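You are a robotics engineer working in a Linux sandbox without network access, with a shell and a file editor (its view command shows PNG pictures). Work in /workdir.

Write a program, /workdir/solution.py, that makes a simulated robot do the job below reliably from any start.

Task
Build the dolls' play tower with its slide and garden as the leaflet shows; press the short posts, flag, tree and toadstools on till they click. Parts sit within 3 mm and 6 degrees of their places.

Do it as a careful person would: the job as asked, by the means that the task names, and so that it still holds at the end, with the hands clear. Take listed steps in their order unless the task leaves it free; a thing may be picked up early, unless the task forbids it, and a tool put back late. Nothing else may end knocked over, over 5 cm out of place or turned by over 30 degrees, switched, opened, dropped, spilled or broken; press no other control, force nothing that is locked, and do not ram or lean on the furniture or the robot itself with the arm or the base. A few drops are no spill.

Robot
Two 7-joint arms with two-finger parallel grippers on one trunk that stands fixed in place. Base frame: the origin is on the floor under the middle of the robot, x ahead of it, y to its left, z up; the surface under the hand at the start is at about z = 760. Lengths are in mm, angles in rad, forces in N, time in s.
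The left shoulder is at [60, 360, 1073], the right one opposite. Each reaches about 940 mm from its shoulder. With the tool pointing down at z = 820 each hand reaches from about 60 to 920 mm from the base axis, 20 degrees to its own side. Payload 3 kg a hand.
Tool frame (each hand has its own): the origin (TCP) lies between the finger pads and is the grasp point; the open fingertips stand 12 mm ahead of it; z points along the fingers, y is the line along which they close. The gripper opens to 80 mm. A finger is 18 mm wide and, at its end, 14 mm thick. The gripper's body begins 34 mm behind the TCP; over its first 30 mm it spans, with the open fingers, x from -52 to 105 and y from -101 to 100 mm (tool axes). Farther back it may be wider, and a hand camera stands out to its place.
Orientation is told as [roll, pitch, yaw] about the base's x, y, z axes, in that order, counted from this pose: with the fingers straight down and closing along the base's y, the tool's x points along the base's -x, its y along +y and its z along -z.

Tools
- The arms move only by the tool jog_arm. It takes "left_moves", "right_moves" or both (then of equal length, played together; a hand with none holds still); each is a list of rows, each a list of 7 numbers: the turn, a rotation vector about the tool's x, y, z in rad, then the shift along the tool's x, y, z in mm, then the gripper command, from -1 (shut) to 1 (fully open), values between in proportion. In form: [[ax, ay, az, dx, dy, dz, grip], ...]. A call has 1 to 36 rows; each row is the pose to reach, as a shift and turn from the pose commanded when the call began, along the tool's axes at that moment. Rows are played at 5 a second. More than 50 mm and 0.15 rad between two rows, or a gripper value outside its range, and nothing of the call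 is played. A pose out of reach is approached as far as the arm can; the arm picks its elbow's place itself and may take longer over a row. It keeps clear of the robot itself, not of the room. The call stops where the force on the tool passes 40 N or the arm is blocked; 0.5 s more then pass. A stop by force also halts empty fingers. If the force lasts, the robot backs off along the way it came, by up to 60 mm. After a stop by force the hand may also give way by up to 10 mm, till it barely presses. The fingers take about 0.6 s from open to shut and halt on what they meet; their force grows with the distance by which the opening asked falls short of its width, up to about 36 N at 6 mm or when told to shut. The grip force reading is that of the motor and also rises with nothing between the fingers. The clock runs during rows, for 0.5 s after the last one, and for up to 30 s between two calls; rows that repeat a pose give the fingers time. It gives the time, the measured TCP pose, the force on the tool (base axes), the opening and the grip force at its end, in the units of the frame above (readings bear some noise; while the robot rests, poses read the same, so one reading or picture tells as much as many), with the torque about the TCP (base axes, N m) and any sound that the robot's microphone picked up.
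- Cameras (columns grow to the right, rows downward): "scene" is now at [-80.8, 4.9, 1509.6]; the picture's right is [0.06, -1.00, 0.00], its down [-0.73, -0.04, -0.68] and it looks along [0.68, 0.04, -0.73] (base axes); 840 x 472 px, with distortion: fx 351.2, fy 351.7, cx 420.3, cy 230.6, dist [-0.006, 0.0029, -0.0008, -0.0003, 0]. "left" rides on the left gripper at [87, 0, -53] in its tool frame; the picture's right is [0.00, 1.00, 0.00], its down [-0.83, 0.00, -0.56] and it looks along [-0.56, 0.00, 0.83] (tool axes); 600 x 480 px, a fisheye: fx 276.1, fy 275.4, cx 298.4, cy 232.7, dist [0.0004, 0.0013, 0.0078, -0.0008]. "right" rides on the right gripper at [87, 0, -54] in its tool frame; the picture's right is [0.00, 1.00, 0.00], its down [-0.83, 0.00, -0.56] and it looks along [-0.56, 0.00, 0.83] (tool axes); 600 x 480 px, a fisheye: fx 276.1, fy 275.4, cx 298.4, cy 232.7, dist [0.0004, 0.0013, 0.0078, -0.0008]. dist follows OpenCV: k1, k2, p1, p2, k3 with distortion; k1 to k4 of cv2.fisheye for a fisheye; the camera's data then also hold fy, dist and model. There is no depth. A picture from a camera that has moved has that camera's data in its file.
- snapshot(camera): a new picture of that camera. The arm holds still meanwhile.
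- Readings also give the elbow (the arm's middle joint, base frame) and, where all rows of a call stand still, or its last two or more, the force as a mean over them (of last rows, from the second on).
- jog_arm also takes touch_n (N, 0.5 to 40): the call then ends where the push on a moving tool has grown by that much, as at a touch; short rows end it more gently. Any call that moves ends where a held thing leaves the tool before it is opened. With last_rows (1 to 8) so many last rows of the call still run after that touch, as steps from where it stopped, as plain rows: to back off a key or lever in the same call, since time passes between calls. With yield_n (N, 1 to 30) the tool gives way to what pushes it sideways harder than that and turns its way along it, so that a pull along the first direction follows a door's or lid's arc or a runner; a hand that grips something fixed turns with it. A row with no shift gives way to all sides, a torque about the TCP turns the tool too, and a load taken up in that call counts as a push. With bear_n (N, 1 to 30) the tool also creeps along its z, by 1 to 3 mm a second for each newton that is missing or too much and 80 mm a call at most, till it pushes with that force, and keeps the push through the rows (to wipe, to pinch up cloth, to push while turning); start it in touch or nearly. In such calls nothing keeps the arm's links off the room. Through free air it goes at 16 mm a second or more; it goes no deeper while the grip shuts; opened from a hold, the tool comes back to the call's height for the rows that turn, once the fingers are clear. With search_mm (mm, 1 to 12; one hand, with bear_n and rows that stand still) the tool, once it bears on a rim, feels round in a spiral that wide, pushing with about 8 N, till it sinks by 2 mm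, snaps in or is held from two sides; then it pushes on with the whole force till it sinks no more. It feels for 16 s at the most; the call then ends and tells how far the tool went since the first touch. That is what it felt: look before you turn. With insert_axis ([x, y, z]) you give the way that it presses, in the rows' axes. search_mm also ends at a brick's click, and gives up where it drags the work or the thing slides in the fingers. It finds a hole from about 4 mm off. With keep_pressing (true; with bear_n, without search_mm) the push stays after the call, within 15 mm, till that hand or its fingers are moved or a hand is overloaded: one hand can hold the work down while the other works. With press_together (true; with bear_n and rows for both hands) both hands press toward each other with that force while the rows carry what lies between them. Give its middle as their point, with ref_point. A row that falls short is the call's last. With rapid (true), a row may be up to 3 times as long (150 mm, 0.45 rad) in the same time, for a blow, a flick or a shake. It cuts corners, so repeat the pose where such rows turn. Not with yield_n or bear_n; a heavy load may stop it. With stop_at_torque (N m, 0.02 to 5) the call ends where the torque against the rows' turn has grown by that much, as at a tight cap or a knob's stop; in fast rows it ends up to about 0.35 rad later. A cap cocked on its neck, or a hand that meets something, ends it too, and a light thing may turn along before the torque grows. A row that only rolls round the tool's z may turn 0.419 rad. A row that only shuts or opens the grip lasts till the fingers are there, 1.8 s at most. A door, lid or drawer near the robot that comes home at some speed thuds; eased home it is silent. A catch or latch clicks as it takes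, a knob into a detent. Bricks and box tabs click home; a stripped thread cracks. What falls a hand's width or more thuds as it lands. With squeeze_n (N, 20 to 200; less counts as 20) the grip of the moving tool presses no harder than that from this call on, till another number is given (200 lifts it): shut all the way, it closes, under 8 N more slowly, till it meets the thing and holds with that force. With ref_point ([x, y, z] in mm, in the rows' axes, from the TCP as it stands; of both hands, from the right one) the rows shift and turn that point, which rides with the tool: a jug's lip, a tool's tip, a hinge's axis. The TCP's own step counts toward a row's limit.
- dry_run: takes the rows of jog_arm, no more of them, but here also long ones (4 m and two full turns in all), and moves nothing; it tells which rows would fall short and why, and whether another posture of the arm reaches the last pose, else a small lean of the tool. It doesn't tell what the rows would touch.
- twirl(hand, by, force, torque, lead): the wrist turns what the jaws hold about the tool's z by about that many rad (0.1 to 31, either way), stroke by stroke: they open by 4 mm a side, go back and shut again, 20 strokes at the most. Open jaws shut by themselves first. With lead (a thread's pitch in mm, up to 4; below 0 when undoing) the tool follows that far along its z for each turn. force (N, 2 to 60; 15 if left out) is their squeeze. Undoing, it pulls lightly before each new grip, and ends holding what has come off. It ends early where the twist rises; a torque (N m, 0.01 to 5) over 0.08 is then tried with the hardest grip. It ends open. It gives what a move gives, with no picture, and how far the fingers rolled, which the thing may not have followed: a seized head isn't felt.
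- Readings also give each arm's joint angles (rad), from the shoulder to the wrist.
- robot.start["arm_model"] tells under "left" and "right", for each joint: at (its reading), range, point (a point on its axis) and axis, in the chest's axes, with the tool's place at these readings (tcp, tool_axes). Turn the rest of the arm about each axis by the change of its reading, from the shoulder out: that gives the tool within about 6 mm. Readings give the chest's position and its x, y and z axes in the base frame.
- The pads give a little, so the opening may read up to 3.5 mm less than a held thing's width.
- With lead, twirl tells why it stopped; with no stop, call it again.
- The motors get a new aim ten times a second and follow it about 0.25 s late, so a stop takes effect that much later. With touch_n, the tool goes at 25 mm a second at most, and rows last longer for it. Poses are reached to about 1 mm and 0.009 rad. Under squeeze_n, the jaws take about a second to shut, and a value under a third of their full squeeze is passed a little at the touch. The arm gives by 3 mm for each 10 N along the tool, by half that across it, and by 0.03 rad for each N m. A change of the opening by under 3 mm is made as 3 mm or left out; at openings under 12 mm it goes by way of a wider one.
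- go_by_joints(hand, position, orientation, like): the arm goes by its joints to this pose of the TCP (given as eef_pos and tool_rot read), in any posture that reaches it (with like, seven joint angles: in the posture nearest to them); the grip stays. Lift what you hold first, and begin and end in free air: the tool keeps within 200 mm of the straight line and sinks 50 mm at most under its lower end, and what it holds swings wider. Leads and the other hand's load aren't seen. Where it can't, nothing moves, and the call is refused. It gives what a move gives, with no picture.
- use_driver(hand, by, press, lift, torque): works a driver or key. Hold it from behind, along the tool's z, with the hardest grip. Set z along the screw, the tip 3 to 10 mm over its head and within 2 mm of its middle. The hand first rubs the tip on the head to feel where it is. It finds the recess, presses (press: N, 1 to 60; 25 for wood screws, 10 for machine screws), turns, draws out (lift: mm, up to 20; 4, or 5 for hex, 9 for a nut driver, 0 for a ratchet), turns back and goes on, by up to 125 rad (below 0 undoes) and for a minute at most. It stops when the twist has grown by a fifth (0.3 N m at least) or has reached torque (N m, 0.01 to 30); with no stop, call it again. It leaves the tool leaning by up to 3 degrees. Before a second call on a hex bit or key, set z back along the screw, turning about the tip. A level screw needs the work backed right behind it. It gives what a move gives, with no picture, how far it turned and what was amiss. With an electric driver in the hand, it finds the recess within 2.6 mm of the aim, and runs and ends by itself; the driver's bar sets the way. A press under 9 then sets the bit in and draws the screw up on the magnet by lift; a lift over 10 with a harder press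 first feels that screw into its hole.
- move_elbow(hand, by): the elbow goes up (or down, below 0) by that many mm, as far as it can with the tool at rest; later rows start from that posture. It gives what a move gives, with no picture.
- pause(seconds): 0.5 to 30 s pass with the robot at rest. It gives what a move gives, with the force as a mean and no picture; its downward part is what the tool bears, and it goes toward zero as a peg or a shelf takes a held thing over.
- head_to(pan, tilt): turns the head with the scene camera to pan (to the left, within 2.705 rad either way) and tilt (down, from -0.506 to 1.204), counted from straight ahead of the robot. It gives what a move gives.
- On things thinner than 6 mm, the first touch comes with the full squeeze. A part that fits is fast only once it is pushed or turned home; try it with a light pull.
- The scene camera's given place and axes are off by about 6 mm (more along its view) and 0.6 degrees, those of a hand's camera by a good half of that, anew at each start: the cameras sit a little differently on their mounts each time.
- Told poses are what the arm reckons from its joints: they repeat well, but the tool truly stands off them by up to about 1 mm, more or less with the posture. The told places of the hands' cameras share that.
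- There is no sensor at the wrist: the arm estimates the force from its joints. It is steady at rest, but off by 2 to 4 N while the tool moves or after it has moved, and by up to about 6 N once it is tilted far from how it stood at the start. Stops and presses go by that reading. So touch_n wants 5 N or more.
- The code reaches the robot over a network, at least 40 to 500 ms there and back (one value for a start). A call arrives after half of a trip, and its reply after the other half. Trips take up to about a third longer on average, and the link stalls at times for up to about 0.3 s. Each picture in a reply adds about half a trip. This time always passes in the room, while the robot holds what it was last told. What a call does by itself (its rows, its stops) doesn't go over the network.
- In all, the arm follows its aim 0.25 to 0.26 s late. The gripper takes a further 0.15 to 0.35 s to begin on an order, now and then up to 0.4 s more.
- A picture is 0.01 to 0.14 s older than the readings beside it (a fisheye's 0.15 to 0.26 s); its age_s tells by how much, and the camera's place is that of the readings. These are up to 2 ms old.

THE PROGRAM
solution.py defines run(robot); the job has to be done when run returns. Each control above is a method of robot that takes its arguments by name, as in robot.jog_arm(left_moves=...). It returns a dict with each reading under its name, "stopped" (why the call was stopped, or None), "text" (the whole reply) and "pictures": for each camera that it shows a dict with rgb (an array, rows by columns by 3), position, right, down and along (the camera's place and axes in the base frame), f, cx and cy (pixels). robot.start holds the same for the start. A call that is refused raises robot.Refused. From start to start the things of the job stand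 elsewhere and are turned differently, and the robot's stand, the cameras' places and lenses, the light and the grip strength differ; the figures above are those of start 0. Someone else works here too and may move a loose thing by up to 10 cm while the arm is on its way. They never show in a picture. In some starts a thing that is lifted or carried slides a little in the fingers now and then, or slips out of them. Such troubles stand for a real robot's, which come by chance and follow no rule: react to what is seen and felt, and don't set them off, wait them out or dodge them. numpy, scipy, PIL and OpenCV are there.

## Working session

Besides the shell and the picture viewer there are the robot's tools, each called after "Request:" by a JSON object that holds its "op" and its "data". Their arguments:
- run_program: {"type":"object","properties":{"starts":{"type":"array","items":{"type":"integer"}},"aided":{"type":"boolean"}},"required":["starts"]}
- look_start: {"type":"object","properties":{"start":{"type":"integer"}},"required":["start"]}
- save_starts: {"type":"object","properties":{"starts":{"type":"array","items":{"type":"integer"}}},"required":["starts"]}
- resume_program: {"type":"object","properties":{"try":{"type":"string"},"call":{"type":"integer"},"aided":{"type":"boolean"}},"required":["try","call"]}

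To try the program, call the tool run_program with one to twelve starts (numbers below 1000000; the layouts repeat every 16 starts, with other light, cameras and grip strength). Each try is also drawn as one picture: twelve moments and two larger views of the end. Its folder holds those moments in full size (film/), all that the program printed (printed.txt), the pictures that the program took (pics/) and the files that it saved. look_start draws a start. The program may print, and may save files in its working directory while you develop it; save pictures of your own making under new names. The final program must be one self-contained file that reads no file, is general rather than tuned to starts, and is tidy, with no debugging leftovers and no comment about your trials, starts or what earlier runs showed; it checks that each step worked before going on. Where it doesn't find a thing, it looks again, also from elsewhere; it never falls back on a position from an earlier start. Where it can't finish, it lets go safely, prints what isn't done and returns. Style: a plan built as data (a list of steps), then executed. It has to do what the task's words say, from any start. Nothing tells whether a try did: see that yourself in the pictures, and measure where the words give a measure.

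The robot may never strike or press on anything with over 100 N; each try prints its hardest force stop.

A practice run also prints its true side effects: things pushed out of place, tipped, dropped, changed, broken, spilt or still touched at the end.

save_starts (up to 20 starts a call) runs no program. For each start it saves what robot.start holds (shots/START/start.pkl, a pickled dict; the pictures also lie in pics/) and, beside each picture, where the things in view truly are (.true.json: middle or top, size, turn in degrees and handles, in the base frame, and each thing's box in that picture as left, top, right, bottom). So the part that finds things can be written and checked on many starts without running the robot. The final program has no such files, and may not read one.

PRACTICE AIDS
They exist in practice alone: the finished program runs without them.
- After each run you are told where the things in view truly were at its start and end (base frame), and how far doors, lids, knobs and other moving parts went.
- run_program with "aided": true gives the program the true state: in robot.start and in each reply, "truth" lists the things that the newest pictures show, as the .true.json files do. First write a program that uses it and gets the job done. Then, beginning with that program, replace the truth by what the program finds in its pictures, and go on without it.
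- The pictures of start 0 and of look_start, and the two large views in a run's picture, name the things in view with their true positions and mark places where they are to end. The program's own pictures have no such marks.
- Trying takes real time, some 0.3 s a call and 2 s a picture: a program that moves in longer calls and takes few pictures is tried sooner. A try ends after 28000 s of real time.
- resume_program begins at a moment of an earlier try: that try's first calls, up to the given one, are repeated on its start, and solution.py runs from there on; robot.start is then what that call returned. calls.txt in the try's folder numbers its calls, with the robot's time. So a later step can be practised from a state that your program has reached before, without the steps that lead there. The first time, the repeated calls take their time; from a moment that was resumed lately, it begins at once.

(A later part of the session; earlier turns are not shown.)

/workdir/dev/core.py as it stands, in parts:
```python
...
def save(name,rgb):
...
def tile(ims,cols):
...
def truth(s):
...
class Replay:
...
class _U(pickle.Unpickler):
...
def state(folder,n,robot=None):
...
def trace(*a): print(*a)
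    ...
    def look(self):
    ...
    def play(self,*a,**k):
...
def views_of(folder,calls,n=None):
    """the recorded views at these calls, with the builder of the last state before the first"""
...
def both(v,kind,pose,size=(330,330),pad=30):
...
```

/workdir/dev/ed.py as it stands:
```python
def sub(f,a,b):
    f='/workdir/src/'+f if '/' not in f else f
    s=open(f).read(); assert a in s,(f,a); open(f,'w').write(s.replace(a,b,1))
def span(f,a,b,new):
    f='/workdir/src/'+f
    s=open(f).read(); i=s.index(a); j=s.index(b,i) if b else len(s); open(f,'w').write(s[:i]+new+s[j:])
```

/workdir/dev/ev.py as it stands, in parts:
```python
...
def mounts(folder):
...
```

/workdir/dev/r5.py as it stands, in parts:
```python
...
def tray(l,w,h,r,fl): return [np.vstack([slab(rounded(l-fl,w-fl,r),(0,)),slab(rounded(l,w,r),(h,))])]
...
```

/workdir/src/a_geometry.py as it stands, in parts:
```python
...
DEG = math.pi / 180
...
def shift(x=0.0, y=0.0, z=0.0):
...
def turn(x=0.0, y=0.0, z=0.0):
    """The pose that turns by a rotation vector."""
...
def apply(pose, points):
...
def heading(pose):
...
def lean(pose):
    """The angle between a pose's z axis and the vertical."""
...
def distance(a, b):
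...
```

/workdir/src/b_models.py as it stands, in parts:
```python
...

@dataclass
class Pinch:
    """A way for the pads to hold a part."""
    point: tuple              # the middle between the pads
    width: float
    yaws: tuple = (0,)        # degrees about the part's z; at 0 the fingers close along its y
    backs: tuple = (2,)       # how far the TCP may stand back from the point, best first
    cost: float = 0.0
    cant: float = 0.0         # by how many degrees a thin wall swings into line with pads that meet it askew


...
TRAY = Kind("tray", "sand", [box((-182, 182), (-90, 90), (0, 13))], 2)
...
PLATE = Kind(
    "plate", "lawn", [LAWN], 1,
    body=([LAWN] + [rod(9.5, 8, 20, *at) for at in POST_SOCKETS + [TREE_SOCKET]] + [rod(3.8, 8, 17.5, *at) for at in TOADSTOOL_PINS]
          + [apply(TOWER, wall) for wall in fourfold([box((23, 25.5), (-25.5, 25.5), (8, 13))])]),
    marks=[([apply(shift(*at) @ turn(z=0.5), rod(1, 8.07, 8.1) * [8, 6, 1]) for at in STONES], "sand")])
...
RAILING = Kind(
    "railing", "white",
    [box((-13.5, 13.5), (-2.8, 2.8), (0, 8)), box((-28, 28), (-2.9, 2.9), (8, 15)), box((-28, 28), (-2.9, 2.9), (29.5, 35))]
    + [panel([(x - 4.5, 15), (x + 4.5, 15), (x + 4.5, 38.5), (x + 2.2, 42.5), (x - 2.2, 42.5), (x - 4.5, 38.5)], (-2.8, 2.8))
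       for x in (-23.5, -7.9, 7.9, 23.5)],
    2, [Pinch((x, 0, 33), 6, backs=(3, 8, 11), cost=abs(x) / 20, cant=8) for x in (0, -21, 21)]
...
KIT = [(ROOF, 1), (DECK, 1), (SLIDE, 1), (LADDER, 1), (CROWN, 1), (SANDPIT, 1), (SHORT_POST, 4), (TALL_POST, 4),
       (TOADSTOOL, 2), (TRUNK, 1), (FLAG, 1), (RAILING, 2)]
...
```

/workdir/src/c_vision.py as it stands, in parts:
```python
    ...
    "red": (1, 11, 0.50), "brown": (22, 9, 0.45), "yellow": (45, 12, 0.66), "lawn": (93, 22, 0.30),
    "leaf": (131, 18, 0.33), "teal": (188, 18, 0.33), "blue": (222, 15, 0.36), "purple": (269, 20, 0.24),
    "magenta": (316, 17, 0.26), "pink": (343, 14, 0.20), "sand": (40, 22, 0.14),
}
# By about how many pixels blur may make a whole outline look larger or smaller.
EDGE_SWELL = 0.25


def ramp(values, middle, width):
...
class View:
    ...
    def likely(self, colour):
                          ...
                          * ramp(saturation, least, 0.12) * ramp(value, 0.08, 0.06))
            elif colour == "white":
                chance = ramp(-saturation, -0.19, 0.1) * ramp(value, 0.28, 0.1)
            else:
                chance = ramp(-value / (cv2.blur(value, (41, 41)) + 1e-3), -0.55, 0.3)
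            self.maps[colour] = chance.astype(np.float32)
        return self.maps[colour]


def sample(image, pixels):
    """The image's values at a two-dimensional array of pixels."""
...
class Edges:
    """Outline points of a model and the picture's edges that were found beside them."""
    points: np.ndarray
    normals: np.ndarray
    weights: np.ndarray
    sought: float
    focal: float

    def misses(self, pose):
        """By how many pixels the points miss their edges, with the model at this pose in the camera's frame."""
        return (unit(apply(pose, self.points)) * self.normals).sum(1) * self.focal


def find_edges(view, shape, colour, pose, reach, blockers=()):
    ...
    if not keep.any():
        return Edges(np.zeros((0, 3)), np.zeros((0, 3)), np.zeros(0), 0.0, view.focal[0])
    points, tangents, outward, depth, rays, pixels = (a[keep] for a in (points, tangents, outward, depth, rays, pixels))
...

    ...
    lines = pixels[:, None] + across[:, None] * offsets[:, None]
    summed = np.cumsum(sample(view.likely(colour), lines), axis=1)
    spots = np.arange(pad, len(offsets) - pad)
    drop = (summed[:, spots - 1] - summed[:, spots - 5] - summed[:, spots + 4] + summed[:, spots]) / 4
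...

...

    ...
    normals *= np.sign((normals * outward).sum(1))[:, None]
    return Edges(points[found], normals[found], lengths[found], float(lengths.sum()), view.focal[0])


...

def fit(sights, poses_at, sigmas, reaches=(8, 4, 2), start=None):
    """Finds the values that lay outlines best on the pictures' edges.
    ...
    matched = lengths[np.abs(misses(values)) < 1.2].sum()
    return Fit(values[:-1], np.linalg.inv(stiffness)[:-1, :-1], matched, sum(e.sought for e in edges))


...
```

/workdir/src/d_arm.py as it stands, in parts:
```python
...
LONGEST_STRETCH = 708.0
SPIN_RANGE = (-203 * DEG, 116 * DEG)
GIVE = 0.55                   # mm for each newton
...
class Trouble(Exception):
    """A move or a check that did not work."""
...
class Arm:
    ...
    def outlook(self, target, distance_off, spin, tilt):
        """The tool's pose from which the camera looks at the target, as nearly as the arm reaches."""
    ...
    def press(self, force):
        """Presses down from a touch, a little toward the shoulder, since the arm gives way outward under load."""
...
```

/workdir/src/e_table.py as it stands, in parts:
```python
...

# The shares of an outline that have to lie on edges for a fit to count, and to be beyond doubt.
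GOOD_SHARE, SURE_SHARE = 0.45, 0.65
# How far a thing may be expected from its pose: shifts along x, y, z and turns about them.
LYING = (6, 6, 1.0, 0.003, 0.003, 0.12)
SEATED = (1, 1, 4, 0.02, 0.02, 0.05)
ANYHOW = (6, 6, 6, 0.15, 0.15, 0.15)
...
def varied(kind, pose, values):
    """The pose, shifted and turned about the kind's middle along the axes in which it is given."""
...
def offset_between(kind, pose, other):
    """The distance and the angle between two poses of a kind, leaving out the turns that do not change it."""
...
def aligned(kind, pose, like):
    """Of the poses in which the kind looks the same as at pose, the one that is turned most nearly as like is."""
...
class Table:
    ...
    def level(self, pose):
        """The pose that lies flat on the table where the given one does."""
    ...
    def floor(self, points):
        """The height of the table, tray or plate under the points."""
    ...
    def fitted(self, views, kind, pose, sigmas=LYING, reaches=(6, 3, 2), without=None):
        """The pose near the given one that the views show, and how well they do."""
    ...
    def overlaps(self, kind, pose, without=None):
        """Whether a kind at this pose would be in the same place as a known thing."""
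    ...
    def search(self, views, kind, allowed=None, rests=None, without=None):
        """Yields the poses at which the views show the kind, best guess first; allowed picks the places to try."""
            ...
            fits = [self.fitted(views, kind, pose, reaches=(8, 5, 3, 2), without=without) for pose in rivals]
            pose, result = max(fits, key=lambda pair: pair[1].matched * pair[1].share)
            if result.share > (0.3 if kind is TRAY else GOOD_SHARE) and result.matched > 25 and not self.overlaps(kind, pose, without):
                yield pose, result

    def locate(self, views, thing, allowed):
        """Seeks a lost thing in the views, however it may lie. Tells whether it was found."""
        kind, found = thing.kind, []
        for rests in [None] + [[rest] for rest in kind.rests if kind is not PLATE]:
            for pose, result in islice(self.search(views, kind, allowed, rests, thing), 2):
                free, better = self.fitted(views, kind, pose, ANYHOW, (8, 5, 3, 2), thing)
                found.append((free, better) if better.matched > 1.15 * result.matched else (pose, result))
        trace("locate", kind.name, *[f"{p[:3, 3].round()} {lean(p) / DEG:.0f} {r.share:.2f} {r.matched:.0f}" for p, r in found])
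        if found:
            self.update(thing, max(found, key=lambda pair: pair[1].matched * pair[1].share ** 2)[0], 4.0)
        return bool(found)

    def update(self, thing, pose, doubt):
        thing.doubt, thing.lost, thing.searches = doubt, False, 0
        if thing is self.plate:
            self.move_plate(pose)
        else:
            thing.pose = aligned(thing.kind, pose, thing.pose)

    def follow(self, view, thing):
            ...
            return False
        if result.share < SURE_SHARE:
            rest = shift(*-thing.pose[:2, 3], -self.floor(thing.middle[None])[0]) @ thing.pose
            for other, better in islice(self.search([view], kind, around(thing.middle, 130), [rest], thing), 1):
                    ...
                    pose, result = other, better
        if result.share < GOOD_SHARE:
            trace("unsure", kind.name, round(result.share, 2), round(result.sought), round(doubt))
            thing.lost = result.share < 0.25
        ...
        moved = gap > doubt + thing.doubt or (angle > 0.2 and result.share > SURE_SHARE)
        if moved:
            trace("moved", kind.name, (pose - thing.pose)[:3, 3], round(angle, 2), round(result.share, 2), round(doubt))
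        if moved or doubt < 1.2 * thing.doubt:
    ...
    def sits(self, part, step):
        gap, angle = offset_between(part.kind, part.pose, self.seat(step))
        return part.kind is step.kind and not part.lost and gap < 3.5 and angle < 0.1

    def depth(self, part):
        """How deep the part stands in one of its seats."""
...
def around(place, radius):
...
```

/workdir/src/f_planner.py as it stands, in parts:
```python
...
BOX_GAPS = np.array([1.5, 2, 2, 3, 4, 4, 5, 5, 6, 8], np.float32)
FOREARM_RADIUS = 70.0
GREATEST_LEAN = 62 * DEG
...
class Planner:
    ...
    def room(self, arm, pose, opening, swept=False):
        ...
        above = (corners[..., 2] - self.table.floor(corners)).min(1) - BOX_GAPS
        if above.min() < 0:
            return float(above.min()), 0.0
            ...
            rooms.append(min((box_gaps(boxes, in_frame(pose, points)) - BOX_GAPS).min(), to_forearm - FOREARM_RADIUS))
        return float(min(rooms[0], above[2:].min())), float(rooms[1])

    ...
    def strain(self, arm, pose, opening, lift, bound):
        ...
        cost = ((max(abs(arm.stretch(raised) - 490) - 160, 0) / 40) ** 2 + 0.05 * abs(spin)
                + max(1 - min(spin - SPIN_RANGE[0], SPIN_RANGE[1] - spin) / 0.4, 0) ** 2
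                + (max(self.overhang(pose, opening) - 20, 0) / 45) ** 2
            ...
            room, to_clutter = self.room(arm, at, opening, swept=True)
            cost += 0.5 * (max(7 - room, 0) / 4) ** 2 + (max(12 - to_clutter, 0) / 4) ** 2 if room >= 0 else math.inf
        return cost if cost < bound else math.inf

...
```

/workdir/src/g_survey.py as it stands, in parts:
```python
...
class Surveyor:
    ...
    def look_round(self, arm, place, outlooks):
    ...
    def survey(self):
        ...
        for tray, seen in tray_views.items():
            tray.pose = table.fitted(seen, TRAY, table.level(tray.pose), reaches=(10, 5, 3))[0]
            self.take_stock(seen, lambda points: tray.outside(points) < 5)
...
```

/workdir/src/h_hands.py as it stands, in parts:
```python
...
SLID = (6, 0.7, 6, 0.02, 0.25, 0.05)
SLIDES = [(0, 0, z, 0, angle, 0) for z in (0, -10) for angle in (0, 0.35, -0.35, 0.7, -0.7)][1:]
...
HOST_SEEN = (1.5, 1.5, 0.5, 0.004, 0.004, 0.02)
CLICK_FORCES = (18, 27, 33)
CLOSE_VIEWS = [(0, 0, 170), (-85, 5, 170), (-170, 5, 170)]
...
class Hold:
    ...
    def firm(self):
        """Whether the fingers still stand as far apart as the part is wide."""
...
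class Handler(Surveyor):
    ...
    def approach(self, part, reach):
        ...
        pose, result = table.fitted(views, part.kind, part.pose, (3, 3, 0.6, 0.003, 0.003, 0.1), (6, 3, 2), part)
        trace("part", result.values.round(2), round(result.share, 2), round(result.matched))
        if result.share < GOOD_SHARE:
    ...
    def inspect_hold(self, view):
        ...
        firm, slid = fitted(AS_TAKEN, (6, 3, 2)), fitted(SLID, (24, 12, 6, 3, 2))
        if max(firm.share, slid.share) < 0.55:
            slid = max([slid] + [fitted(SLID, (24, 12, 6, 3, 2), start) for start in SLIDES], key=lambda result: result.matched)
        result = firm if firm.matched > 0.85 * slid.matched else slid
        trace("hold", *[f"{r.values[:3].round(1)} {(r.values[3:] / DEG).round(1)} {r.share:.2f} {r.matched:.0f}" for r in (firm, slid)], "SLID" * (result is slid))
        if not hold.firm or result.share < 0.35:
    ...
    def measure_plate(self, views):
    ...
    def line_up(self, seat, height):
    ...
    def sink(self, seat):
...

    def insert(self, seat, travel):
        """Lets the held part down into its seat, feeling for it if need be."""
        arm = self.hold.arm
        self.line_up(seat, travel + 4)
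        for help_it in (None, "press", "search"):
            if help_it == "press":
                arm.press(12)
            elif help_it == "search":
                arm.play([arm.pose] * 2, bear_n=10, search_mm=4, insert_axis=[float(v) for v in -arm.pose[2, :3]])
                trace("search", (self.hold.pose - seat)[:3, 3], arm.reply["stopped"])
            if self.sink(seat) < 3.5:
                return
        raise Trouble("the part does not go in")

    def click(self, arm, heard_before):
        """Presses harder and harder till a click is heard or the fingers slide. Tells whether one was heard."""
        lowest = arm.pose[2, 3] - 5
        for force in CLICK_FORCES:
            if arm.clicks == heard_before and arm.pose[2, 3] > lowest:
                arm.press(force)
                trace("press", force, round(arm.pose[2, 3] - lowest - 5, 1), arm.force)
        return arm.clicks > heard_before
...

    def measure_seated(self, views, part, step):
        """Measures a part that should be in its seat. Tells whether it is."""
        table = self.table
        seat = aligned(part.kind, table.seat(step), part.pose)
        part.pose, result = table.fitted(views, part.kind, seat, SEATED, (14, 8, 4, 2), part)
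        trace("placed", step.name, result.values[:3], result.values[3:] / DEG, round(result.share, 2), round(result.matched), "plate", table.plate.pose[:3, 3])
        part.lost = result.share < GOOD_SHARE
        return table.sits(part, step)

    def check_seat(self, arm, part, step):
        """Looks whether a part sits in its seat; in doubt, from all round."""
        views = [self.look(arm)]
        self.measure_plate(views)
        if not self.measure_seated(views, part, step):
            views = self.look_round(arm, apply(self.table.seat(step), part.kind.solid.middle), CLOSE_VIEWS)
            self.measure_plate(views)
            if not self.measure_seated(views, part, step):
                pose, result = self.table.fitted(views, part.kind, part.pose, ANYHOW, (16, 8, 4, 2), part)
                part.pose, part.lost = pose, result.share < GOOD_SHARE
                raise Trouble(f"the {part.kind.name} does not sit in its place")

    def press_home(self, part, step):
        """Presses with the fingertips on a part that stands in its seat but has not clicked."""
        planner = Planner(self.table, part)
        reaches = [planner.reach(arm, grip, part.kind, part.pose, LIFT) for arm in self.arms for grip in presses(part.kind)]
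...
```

View /workdir/pics/v.png

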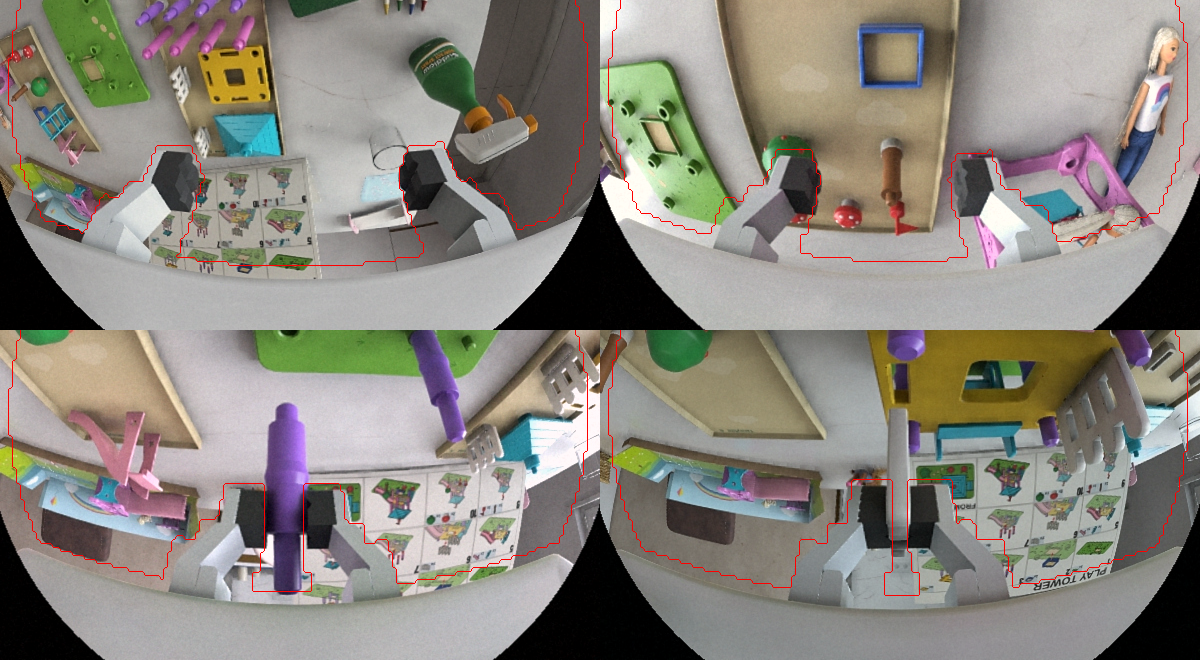

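```bash
cd /workdir/dev; cp -r ../src ../old/src_015b; cat > e1.py <<'E'
from ed import *
sub('c_vision.py','''            elif colour == "white":
                chance = ramp(-saturation, -0.19, 0.1) * ramp(value, 0.28, 0.1)
''','''            elif colour == "white":
                chance = ramp(-saturation, -0.19, 0.1) * ramp(value, 0.28, 0.1)
            elif colour == "bright":
                white = self.likely("white")
                nearby = cv2.blur(value * white, (WIN, WIN)) / (cv2.blur(white, (WIN, WIN)) + 1e-3)
                chance = white * ramp(value / (nearby + 1e-3), MID, WID)
''')
sub('c_vision.py','EDGE_SWELL = 0.25','EDGE_SWELL = 0.25\nWIN,MID,WID=11,0.92,0.12')
sub('c_vision.py','''    weights: np.ndarray
    sought: float
    focal: float
''','''    weights: np.ndarray
    focal: float
    sought: float = 0.0       # the length of the outline in view
    filled: float = 0.0       # of that, with the colour on its inside
    blind: float = 0.0        # of that, with the colour on both sides
''')
sub('c_vision.py','np.zeros(0), 0.0, view.focal[0])','np.zeros(0), view.focal[0])')
sub('c_vision.py','''    summed = np.cumsum(sample(view.likely(colour), lines), axis=1)
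''','''    likely = sample(view.likely(colour), lines)
    summed = np.cumsum(likely, axis=1)
''')
sub('c_vision.py','''    return Edges(points[found], normals[found], lengths[found], float(lengths.sum()), view.focal[0])
''','''    filled = likely[:, (offsets > -3.2) & (offsets < -0.7)].max(1) > 0.5
    blind = ~found & (likely[:, np.abs(offsets) < 2.7].min(1) > 0.5)
    return Edges(points[found], normals[found], lengths[found], view.focal[0], lengths.sum(), lengths @ filled, lengths @ blind)
''')
span('c_vision.py','@dataclass\nclass Fit','def fit(','''@dataclass
class Fit:
    values: np.ndarray
    matched: float            # the length of the outline that lies on an edge
    sought: float             # the length of the outline in view
    share: float              # the matched part of the outline, leaving out where no edge could show
    filled: float             # the part of the outline with the colour on its inside


''')
sub('c_vision.py','''    return Fit(values[:-1], np.linalg.inv(stiffness)[:-1, :-1], matched, sum(e.sought for e in edges))
''','''    sought, filled, blind = np.sum([(e.sought, e.filled, e.blind) for e in edges], axis=0)
    return Fit(values[:-1], matched, sought, matched / max(sought - blind, 0.6 * sought, 1), filled / max(sought, 1))
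''')
sub('b_models.py','"railing", "white"','"railing", "bright"')
E
python e1.py; grep -n "spread\|covariance" ../src/*.py
cat > ds.py <<'E'
# per-kind statistics of single-view fits at true poses and at emptied places
from core import *
import core,re
from ev import mounts
core.trace=lambda *a:None
def dataset(folder,every=2):
    R=Replay(folder); ns=sorted(int(f.split('state_')[1][:-4]) for f in glob.glob(f'/workdir/runs/{folder}*/state_*.pkl'))
    first=state(folder,ns[0]); M=mounts(folder)
    for a,z in zip(ns,ns[1:]):
        calls=[c for c in range(a+1,z+1) if R.log[c-1][0]=='snapshot'][:6][::every]
        if not calls: continue
        b,vs=views_of(folder,calls,a); nb=state(folder,z)
        for arm in b.arms: arm.mount=M[arm.name]
        for v,c in zip(vs,calls):
            for p,q,p0 in zip(b.table.parts,nb.table.parts,first.table.parts):
                if not p.step and not q.step and distance(p.pose,q.pose)<6 and distance(p.pose,p0.pose)<6: yield b,v,c,p,p0.pose,True
                elif p.step: yield b,v,c,p,p0.pose,False
if __name__=='__main__':
    names=sys.argv[1].split(',') if sys.argv[1]!='all' else [k.name for k,_ in KIT]
    for a in sys.argv[2:]: exec(a,core.__dict__)
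    S={}
    for folder in('015_start0','015_start4','015_start7'):
        for b,v,c,p,pose,there in dataset(folder):
            if p.kind.name not in names: continue
            sight=v.pose[:3,3]-apply(pose,p.kind.solid.middle); doubt=2+sight@sight/(60*max(sight[2],1))
            if doubt>14: continue
            f,r=b.table.fitted([v],p.kind,pose,reaches=(10,5,3,2),without=p)
            if r.sought>=50: S.setdefault((p.kind.name,there),[]).append((r.share,r.filled,distance(f,pose),c,int(folder[-1])))
    for (n,there),a in sorted(S.items()):
        a=np.array(a); q=[0,5,25,50] if there else [100,95,75,50]
        print(f'{n:11s}{"there" if there else "gone "} n{len(a):4d} share',np.percentile(a[:,0],q),'filled',np.percentile(a[:,1],q),'off',np.percentile(a[:,2],[50,95]) if there else '', 'worst',a[np.argsort(a[:,1]*(1 if there else -1))[:2],3:].astype(int).tolist())
E
time python ds.py all
```

```text
crown      there n  29 share [0.08 0.38 0.56 0.74] filled [0.08 0.5  0.63 0.76] off [1.77 5.  ] worst [[153, 0], [254, 4]]
deck       gone  n  42 share [0. 0. 0. 0.] filled [0. 0. 0. 0.] off  worst [[247, 0], [253, 0]]
deck       there n  17 share [0.58 0.58 0.63 0.81] filled [0.75 0.79 0.85 0.96] off [1.39 4.08] worst [[97, 0], [153, 7]]
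flag       gone  n   8 share [0. 0. 0. 0.] filled [0. 0. 0. 0.] off  worst [[555, 4], [577, 4]]
flag       there n  11 share [0.78 0.79 0.85 0.9 ] filled [0.87 0.87 0.92 0.94] off [1.71 2.73] worst [[280, 0], [379, 7]]
ladder     gone  n  28 share [0.08 0.03 0.   0.  ] filled [0.44 0.17 0.   0.  ] off  worst [[398, 7], [402, 7]]
railing    gone  n  61 share [0.4  0.39 0.26 0.19] filled [0.61 0.58 0.46 0.3 ] off  worst [[351, 7], [359, 4]]
railing    there n  41 share [0.37 0.49 0.66 0.72] filled [0.74 0.77 0.82 0.86] off [3.1  5.81] worst [[199, 7], [206, 7]]
roof       gone  n   1 share [0. 0. 0. 0.] filled [0. 0. 0. 0.] off  worst [[507, 4]]
roof       there n  23 share [0.76 0.79 0.91 0.95] filled [1. 1. 1. 1.] off [1.26 2.72] worst [[273, 0], [388, 4]]
sandpit    gone  n  20 share [0. 0. 0. 0.] filled [0. 0. 0. 0.] off  worst [[240, 0], [254, 4]]
short post gone  n 147 share [0.24 0.   0.   0.  ] filled [0.29 0.   0.   0.  ] off  worst [[160, 7], [122, 0]]
short post there n  22 share [0.53 0.63 0.71 0.75] filled [0.77 0.85 0.89 0.9 ] off [1.92 5.19] worst [[94, 4], [87, 4]]
slide      gone  n   5 share [0. 0. 0. 0.] filled [0. 0. 0. 0.] off  worst [[459, 4], [605, 4]]
slide      there n   5 share [0.8  0.8  0.81 0.84] filled [0.95 0.95 0.95 0.95] off [0.81 2.41] worst [[48, 4], [52, 0]]
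tall post  gone  n  50 share [0.8  0.18 0.   0.  ] filled [1.   0.27 0.   0.  ] off  worst [[399, 4], [337, 7]]
tall post  there n 125 share [0.03 0.54 0.76 0.83] filled [0.03 0.59 0.79 0.91] off [1.8 4.8] worst [[226, 4], [129, 0]]
toadstool  gone  n  10 share [0.9  0.51 0.   0.  ] filled [0.92 0.58 0.   0.  ] off  worst [[585, 4], [581, 4]]
toadstool  there n  84 share [0.   0.7  0.78 0.84] filled [0.   0.79 0.87 0.92] off [1.57 3.61] worst [[198, 0], [254, 4]]
trunk      gone  n  11 share [0. 0. 0. 0.] filled [0. 0. 0. 0.] off  worst [[500, 4], [555, 4]]
trunk      there n  13 share [0.61 0.68 0.75 0.87] filled [0.58 0.68 0.84 0.87] off [1.12 2.4 ] worst [[48, 7], [48, 4]]
real	0m15.095s
user	0m16.422s
sys	0m0.335s
```

```bash
cd /workdir/dev; cat > t26.py <<'E'
from ds import *
ims=[]
for folder in('015_start0','015_start4','015_start7'):
    for b,v,c,p,pose,there in dataset(folder):
        sight=v.pose[:3,3]-apply(pose,p.kind.solid.middle); doubt=2+sight@sight/(60*max(sight[2],1))
        if doubt>14 or not there: continue
        f,r=b.table.fitted([v],p.kind,pose,reaches=(10,5,3,2),without=p)
        if r.sought>=50 and (r.filled<.58 or r.share<.45) and len(ims)<24: print(folder,c,p.kind.name,round(r.share,2),round(r.filled,2),round(r.sought)); ims+=both(v,p.kind,f,size=(200,200),pad=20)
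save('v',tile(ims,6))
E
python t26.py
```

```text
015_start0 52 crown 0.43 0.63 219
015_start0 56 crown 0.34 0.55 214
015_start0 129 tall post 0.22 0.24 191
015_start0 153 crown 0.08 0.08 84
015_start0 176 tall post 0.53 0.35 62
015_start0 191 tall post 0.53 0.51 68
015_start0 191 tall post 0.56 0.58 227
015_start0 198 toadstool 0.0 0.0 74
015_start4 226 tall post 0.03 0.03 73
015_start4 254 crown 0.44 0.48 160
015_start4 577 crown 0.52 0.53 198
015_start4 581 crown 0.53 0.53 258
```

View /workdir/pics/v.png

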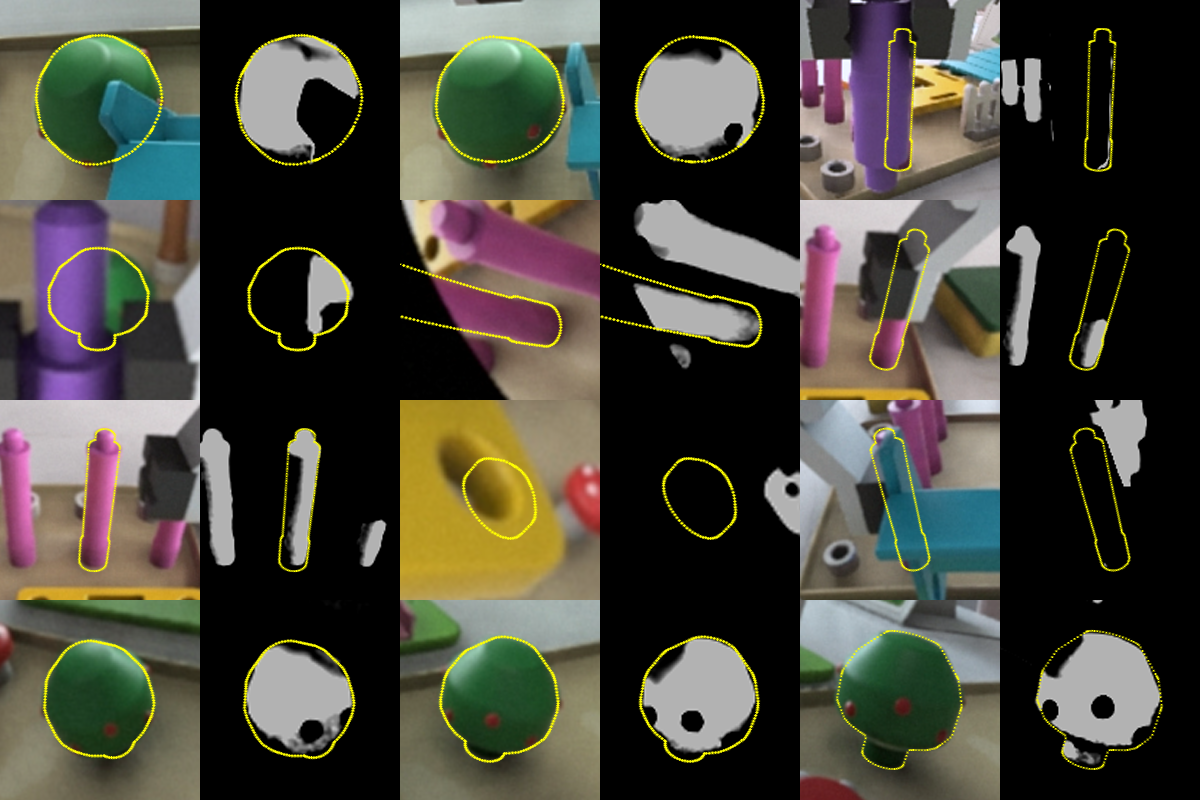

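```bash
cd /workdir/dev; for a in "HUES['leaf']=(125,24,.24)" "HUES['leaf']=(122,28,.22)" "HUES['leaf']=(127,22,.20)"; do python ds.py crown "$a"; done; for a in "HUES['magenta']=(320,21,.24)" "HUES['magenta']=(322,24,.24)"; do python ds.py "tall post" "$a"; done; for a in "MID=0" "MID=.92" "MID=.88" "WIN=17" "WIN=17;MID=.88" "WIN=7"; do echo $a; python ds.py railing "$a"; done
```

```text
crown      there n  29 share [0.08 0.57 0.76 0.83] filled [0.08 0.76 0.86 0.9 ] off [2.   4.93] worst [[153, 0], [52, 0]]
crown      there n  29 share [0.08 0.59 0.78 0.86] filled [0.08 0.78 0.89 0.93] off [1.95 4.91] worst [[153, 0], [52, 0]]
crown      there n  29 share [0.09 0.53 0.73 0.81] filled [0.09 0.73 0.82 0.86] off [2.   4.85] worst [[153, 0], [581, 4]]
tall post  gone  n  50 share [0.81 0.18 0.   0.  ] filled [1.   0.28 0.   0.  ] off  worst [[399, 4], [337, 7]]
tall post  there n 125 share [0.05 0.74 0.83 0.89] filled [0.05 0.83 0.93 1.  ] off [1.28 4.2 ] worst [[226, 4], [129, 0]]
tall post  gone  n  50 share [0.87 0.17 0.   0.  ] filled [1.   0.28 0.   0.  ] off  worst [[399, 4], [337, 7]]
tall post  there n 125 share [0.05 0.73 0.85 0.9 ] filled [0.05 0.83 0.95 1.  ] off [1.23 4.2 ] worst [[226, 4], [129, 0]]
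MID=0
railing    gone  n  60 share [0.46 0.39 0.26 0.19] filled [0.74 0.64 0.53 0.34] off  worst [[417, 4], [351, 7]]
railing    there n  42 share [0.13 0.6  0.69 0.78] filled [0.83 0.84 0.95 0.99] off [2.81 5.75] worst [[204, 4], [208, 4]]
MID=.92
railing    gone  n  61 share [0.4  0.39 0.26 0.19] filled [0.61 0.58 0.46 0.3 ] off  worst [[351, 7], [359, 4]]
railing    there n  41 share [0.37 0.49 0.66 0.72] filled [0.74 0.77 0.82 0.86] off [3.1  5.81] worst [[199, 7], [206, 7]]
MID=.88
railing    gone  n  61 share [0.42 0.4  0.26 0.19] filled [0.67 0.61 0.46 0.32] off  worst [[359, 4], [417, 4]]
railing    there n  41 share [0.28 0.59 0.69 0.75] filled [0.8  0.83 0.9  0.94] off [3.09 5.58] worst [[204, 4], [208, 4]]
WIN=17
railing    gone  n  61 share [0.42 0.4  0.28 0.19] filled [0.61 0.57 0.47 0.3 ] off  worst [[351, 7], [359, 4]]
railing    there n  41 share [0.3  0.43 0.56 0.69] filled [0.67 0.69 0.78 0.83] off [3.17 5.8 ] worst [[206, 7], [199, 7]]
WIN=17;MID=.88
railing    gone  n  61 share [0.42 0.39 0.27 0.19] filled [0.63 0.59 0.45 0.3 ] off  worst [[359, 4], [351, 7]]
railing    there n  41 share [0.28 0.55 0.61 0.72] filled [0.72 0.74 0.83 0.88] off [3.16 5.65] worst [[94, 4], [199, 7]]
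WIN=7
railing    gone  n  61 share [0.43 0.38 0.27 0.19] filled [0.66 0.59 0.47 0.29] off  worst [[359, 4], [417, 4]]
railing    there n  42 share [0.33 0.55 0.69 0.75] filled [0.79 0.83 0.9  0.94] off [3.08 5.63] worst [[204, 4], [208, 4]]
```

```bash
cd /workdir/dev; python - <<'E'
from ed import *
sub('c_vision.py','"leaf": (131, 18, 0.33)','"leaf": (124, 26, 0.23)')
sub('c_vision.py','"magenta": (316, 17, 0.26)','"magenta": (320, 21, 0.24)')
sub('c_vision.py','WIN,MID,WID=11,0.92,0.12','WIN,MID,WID=9,0.89,0.12')
E
cat > t27.py <<'E'
from ds import *
core.trace=print
for a in sys.argv[1:]: exec(a,core.__dict__)
b,vs=views_of('015_start0',[361,363,365]); M=mounts('015_start0')
for a in b.arms: a.mount=M[a.name]
r=[p for p in b.table.parts if p.kind is RAILING and not p.step][0]
place=apply(vs[0].pose,[0,0,270]); print(place)
t=time.time(); b.table.locate(vs,r,around(place,260)); print(time.time()-t)
ims=[]
for v in vs: ims+=both(v,RAILING,r.pose,size=(240,240),pad=15)
# standing railings against the truth
for f in('015_start0','015_start4','015_start7'):
    R=Replay(f); ns=sorted(int(x.split('state_')[1][:-4]) for x in glob.glob(f'/workdir/runs/{f}/state_*.pkl'))
    calls=[c for c in range(1,ns[0]+1) if R.log[c-1][0]=='snapshot']; b,vs=views_of(f,calls,ns[0]); M=mounts(f)
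    for a in b.arms: a.mount=M[a.name]
    vs=[v for v in vs if v.arm.name=='left'][-4:]
    for p in b.table.parts:
        if p.kind is RAILING:
            pose,res=b.table.fitted(vs,RAILING,p.pose,without=p); t=min(truth(int(f[-1]))['toy railing'],key=lambda t:np.linalg.norm(np.array(t['centre'][:2])-pose[:2,3]))
            print(f,pose[:3,3],p.pose[:3,3],t['centre'],round(heading(pose)/DEG,1),t['yaw'],round(res.share,2),round(res.filled,2))
    if f[-1]=='4':
        for v in vs[:3]: ims+=both(v,RAILING,pose,size=(240,240),pad=12)
save('v',tile(ims,6))
E
python t27.py
```

```text
[372.57 306.26 779.85]
locate railing [536. 437. 761.] 0 0.48 143 [595. 434. 761.] 0 0.63 162 [362. 307. 764.] 89 0.82 531 [594. 434. 760.] 0 0.64 163 [455. 543. 760.] 0 0.54 134 [542. 473. 788.] 90 0.45 160 [573. 249. 796.] 93 0.56 102
33.185131788253784
015_start0 [637.37 273.68 764.76] [636.74 274.61 764.79] [638.0, 274.0, 787.0] 0.0 0.0 0.82 0.98
015_start0 [775.99 273.53 764.83] [775.4  273.58 764.91] [776.0, 274.0, 787.0] 0.3 0.0 0.82 0.99
015_start4 [686.24 123.47 765.39] [685.49 124.28 764.82] [688.0, 124.0, 787.0] -179.9 0.0 0.83 0.95
015_start4 [824.54 123.18 765.24] [823.92 123.4  765.06] [826.0, 124.0, 787.0] -0.1 0.0 0.8 0.97
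015_start7 [687.31 123.72 765.89] [688.04 122.83 765.5 ] [688.0, 124.0, 787.0] -0.1 0.0 0.84 0.98
015_start7 [825.98 123.29 765.71] [826.57 122.97 765.39] [826.0, 124.0, 787.0] 0.1 0.0 0.82 0.98
```

View /workdir/pics/v.png

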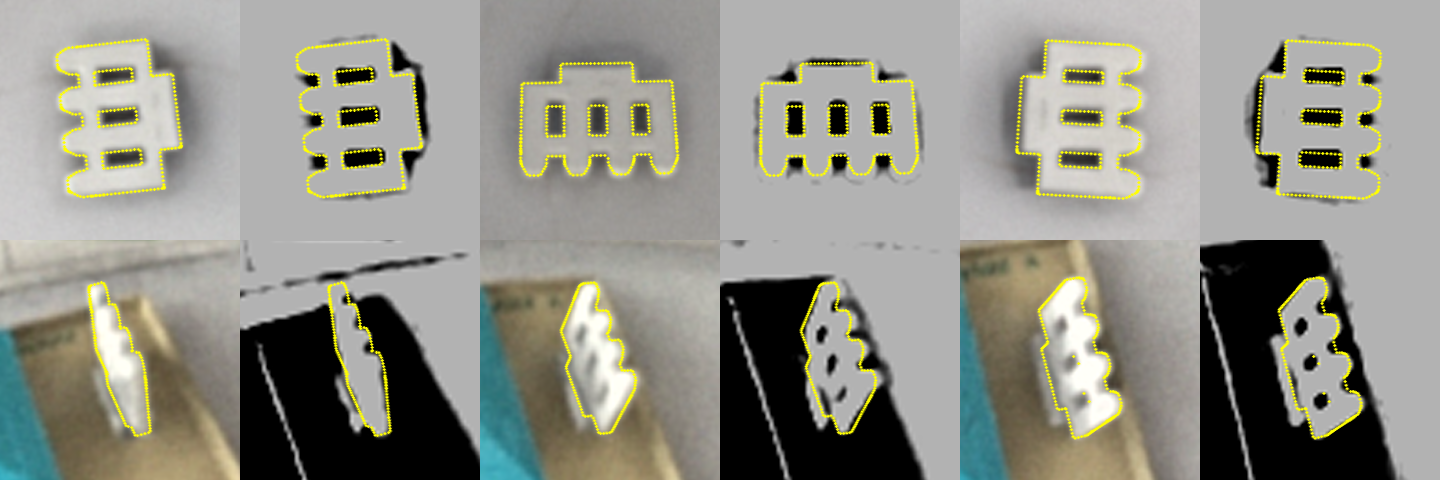

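```bash
cd /workdir/dev; cat > e2.py <<'E'
from ed import *
sub('c_vision.py','EDGE_SWELL = 0.25\nWIN,MID,WID=9,0.89,0.12','EDGE_SWELL = 0.25')
sub('c_vision.py','''cv2.blur(value * white, (WIN, WIN)) / (cv2.blur(white, (WIN, WIN)) + 1e-3)''','cv2.blur(value * white, (9, 9)) / (cv2.blur(white, (9, 9)) + 1e-3)')
sub('c_vision.py','MID, WID)','0.89, 0.12)')
sub('c_vision.py','''    filled: float             # the part of the outline with the colour on its inside

''','''    filled: float             # the part of the outline with the colour on its inside

    @property
    def good(self):
        return self.share > 0.45 and self.filled > 0.6

    @property
    def sure(self):
        return self.share > 0.65 and self.filled > 0.78

    @property
    def score(self):
        return self.matched * self.share * self.filled

''')
sub('e_table.py','''# The shares of an outline that have to lie on edges for a fit to count, and to be beyond doubt.
GOOD_SHARE, SURE_SHARE = 0.45, 0.65
''','')
sub('e_table.py','''            pose, result = max(fits, key=lambda pair: pair[1].matched * pair[1].share)
            if result.share > (0.3 if kind is TRAY else GOOD_SHARE) and result.matched > 25 and not self.overlaps(kind, pose, without):
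''','''            pose, result = max(fits, key=lambda pair: pair[1].score)
            shows = result.share > 0.3 if kind is TRAY else result.good and result.filled > 0.7
            if shows and result.matched > 25 and not self.overlaps(kind, pose, without):
''')
span('e_table.py','    def locate(','    def update(','''    def locate(self, views, thing, allowed):
        """Seeks a lost thing in the views, however it may lie. Tells whether it was found."""
        kind, found = thing.kind, []
        pose, result = self.fitted(views, kind, thing.pose, without=thing)
        if result.sure and result.matched > 80 and not self.overlaps(kind, pose, thing):
            self.update(thing, pose, 4.0)
            trace("still there", kind.name)
            return True
        for rests in [None] + [[rest] for rest in kind.rests if kind is not PLATE]:
            for pose, result in islice(self.search(views, kind, allowed, rests, thing), 2):
                free, better = self.fitted(views, kind, pose, ANYHOW, (8, 5, 3, 2), thing)
                found.append((free, better) if better.score > 1.2 * result.score else (pose, result))
        trace("locate", kind.name, *[f"{p[:3, 3].round()} {lean(p) / DEG:.0f} {r.share:.2f} {r.filled:.2f} {r.matched:.0f}" for p, r in found])
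        if found:
            pose, _ = max(found, key=lambda pair: pair[1].score * pair[1].share * (1.3 if lean(pair[0]) < 0.2 else 1))
            self.update(thing, pose, 4.0)
        return bool(found)

''')
span('e_table.py','''        if result.share < SURE_SHARE:
            rest''','''        if moved:
            trace("moved"''','''        if not result.sure and result.filled < 0.75:
            rest = shift(*-thing.pose[:2, 3], -self.floor(thing.middle[None])[0]) @ thing.pose
            for other, better in islice(self.search([view], kind, around(thing.middle, 130), [rest], thing), 1):
                if better.sure and better.share > result.share + 0.15:
                    pose, result = other, better
        if not result.good:
            trace("unsure", kind.name, round(result.share, 2), round(result.filled, 2), round(result.sought), round(doubt))
            thing.lost = result.filled < 0.45 and result.sought > 80
            return thing.lost
        gap, angle = offset_between(kind, thing.pose, pose)
        moved = gap > doubt + thing.doubt or (angle > 0.2 and result.sure)
''')
sub('e_table.py','''        gap, angle = offset_between(part.kind, part.pose, self.seat(step))
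        return part.kind is step.kind and not part.lost and gap < 3.5 and angle < 0.1
''','''        gap, angle = offset_between(part.kind, part.pose, self.seat(step))
        height = part.middle[2] - apply(self.seat(step), part.kind.solid.middle)[2]
        return part.kind is step.kind and not part.lost and gap < 3.5 and height < 2.5 and angle < 0.1
''')
sub('g_survey.py','if result.share < SURE_SHARE:','if result.share < 0.65:')
sub('g_survey.py','tray.pose = table.fitted(seen, TRAY, table.level(tray.pose), reaches=(10, 5, 3))[0]','tray.pose = table.level(table.fitted(seen, TRAY, table.level(tray.pose), reaches=(10, 5, 3))[0])')
sub('d_arm.py','SPIN_RANGE = (-203 * DEG, 116 * DEG)','SPIN_RANGE = (-201 * DEG, 112 * DEG)')
sub('f_planner.py','''FOREARM_RADIUS''','''# By how much those gaps may be cut where there is no other way.
SQUEEZE = 1.3
FOREARM_RADIUS''')
sub('f_planner.py','if above.min() < 0:','if above.min() < -SQUEEZE:')
sub('f_planner.py','min(rooms[0], above[2:].min())','min(rooms[0], above[2:].min(), above[:2].min() if above[:2].min() < 0 else math.inf)')
sub('f_planner.py','''                + max(1 - min(spin''','''                + 3 * max(1 - min(spin''')
sub('f_planner.py','''            cost += 0.5 * (max(7 - room, 0) / 4) ** 2 + (max(12 - to_clutter, 0) / 4) ** 2 if room >= 0 else math.inf
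''','''            if room < -SQUEEZE:
                return math.inf
            cost += 0.5 * (max(7 - room, 0) / 4) ** 2 + 12 * max(-room, 0) + (max(12 - to_clutter, 0) / 4) ** 2
''')
# hands
sub('h_hands.py','''        if result.share < GOOD_SHARE:
            part.lost = True''','''        if not result.good:
            part.lost = True''')
sub('h_hands.py','trace("part", result.values.round(2), round(result.share, 2),','trace("part", result.values.round(2), round(result.share, 2), round(result.filled, 2),')
sub('h_hands.py','''        if max(firm.share, slid.share) < 0.55:
            slid = max([slid] + [fitted(SLID, (24, 12, 6, 3, 2), start) for start in SLIDES], key=lambda result: result.matched)
        result = firm if firm.matched > 0.85 * slid.matched else slid
''','''        if not (firm.sure or slid.sure):
            slid = max([slid] + [fitted(SLID, (24, 12, 6, 3, 2), start) for start in SLIDES], key=lambda result: result.score)
        result = slid if slid.share > firm.share + 0.12 and slid.filled > firm.filled - 0.05 else firm
''')
sub('h_hands.py','{r.share:.2f} {r.matched:.0f}" for r in (firm','{r.share:.2f} {r.filled:.2f} {r.matched:.0f}" for r in (firm')
sub('h_hands.py','''        if result.share < GOOD_SHARE:
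            table.plate.lost''','''        if not result.good:
            table.plate.lost''')
span('h_hands.py','    def insert(','    def click(','''    def insert(self, seat, travel):
        """Lets the held part down into its seat; where it meets a rim, tries round about and then feels for it."""
        arm, rim = self.hold.arm, math.inf
        across = turn(z=heading(arm.pose))
        for peck in PECKS:
            self.line_up(shift(*apply(across, peck)) @ seat, travel + 4)
            height = self.sink(seat)
            if IN_SEAT < height < rim - 0.4:
                rim = height
                arm.press(12)
                height = self.sink(seat)
            if height < IN_SEAT:
                return
        self.line_up(seat, travel + 4)
        self.sink(seat)
        arm.play([arm.pose] * 2, bear_n=10, search_mm=6, insert_axis=[float(v) for v in -arm.pose[2, :3]])
        trace("search", (self.hold.pose - seat)[:3, 3], arm.reply["stopped"])
        if self.sink(seat) > IN_SEAT:
            raise Trouble("the part does not go in")

''')
sub('h_hands.py','''CLICK_FORCES''','''# Places to try round a seat: toward the camera, where it judges worst, and across.
PECKS = [(0, 0, 0)] + [(sign * x, sign * y, 0) for x, y in ((1.8, 0), (0.9, 1.4), (0.9, -1.4), (3.6, 0), (2.7, 1.4), (2.7, -1.4))
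                       for sign in (1, -1)]
IN_SEAT = 3.5
CLICK_FORCES''')
span('h_hands.py','    def measure_seated(','    def press_home(','''    def measure_seated(self, views, part, step):
        """Measures a part that should be in its seat. Tells whether it is, as far as it shows."""
        table = self.table
        seat = aligned(part.kind, table.seat(step), part.pose)
        pose, result = table.fitted(views, part.kind, self.measure_plate(views) @ seat, SEATED, (14, 8, 4, 2), part)
        trace("placed", step.name, result.values[:3], result.values[3:] / DEG, round(result.share, 2), round(result.filled, 2), round(result.matched), "plate", table.plate.pose[:3, 3])
        if result.sought < 60:
            return True
        part.pose, part.lost = varied(part.kind, aligned(part.kind, table.seat(step), seat), result.values), not result.good
        return table.sits(part, step)

    def check_seat(self, arm, part, step):
        """Looks from two sides whether a part sits in its seat; in doubt, from all round."""
        middle, spin = apply(self.table.seat(step), part.kind.solid.middle), arm.spin(arm.pose) / DEG
        views = [self.look(arm)]
        views += self.look_round(arm, middle, [(SIDE_SPIN(spin), 5, 170)])
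        if not self.measure_seated(views, part, step):
            views = self.look_round(arm, middle, CLOSE_VIEWS)
            if not self.measure_seated(views, part, step):
                pose, result = self.table.fitted(views, part.kind, part.pose, ANYHOW, (16, 8, 4, 2), part)
                part.pose, part.lost = pose, not result.good
                raise Trouble(f"the {part.kind.name} does not sit in its place")

''')
E
python e2.py; cat > t28.py <<'E'
from core import *
b=state('015_start4',51); a=b.arms[0]
for arm in b.arms:
  for s in(0,75,-85,-170): print(arm.name,s,arm.spin(arm.outlook(np.array([650,0,800.]),170,s*DEG,5*DEG))/DEG)
E
python t28.py; grep -n "GOOD_SHARE\|SURE_SHARE" ../src/*.py *.py
```

```text
e2.py:23:GOOD_SHARE, SURE_SHARE = 0.45, 0.65
e2.py:26:            if result.share > (0.3 if kind is TRAY else GOOD_SHARE) and result.matched > 25 and not self.overlaps(kind, pose, without):
e2.py:50:span('e_table.py','''        if result.share < SURE_SHARE:
e2.py:70:sub('g_survey.py','if result.share < SURE_SHARE:','if result.share < 0.65:')
e2.py:85:sub('h_hands.py','''        if result.share < GOOD_SHARE:
e2.py:97:sub('h_hands.py','''        if result.share < GOOD_SHARE:Traceback (most recent call last):
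  File "/workdir/dev/t28.py", line 2, in <module>
    b=state('015_start4',51); a=b.arms[0]
  File "/workdir/dev/core.py", line 73, in state
    b=Builder.__new__(Builder); b.__dict__.update(_U(open(glob.glob(f'/workdir/runs/{folder}*/state_{n}.pkl')[0],'rb')).load())
                                                          ~~~~~~~~~~~~~~~~~~~~~~~~~~~~~~~~~~~~~~~~~~~~~~~~~~~^^^
IndexError: list index out of range
```

```bash
cd /workdir/dev; sed -i "s/state('015_start4',51)/state('015_start9',51)/" t28.py; python t28.py
```

```text
left 0 -0.09749215450455323
left 75 73.81151380466015
left -85 -83.7719560128582
left -170 -169.63613043209233
right 0 -0.048819236444021565
right 75 73.82828895510862
right -85 -83.76972956254278
right -170 -169.68673184920942
```

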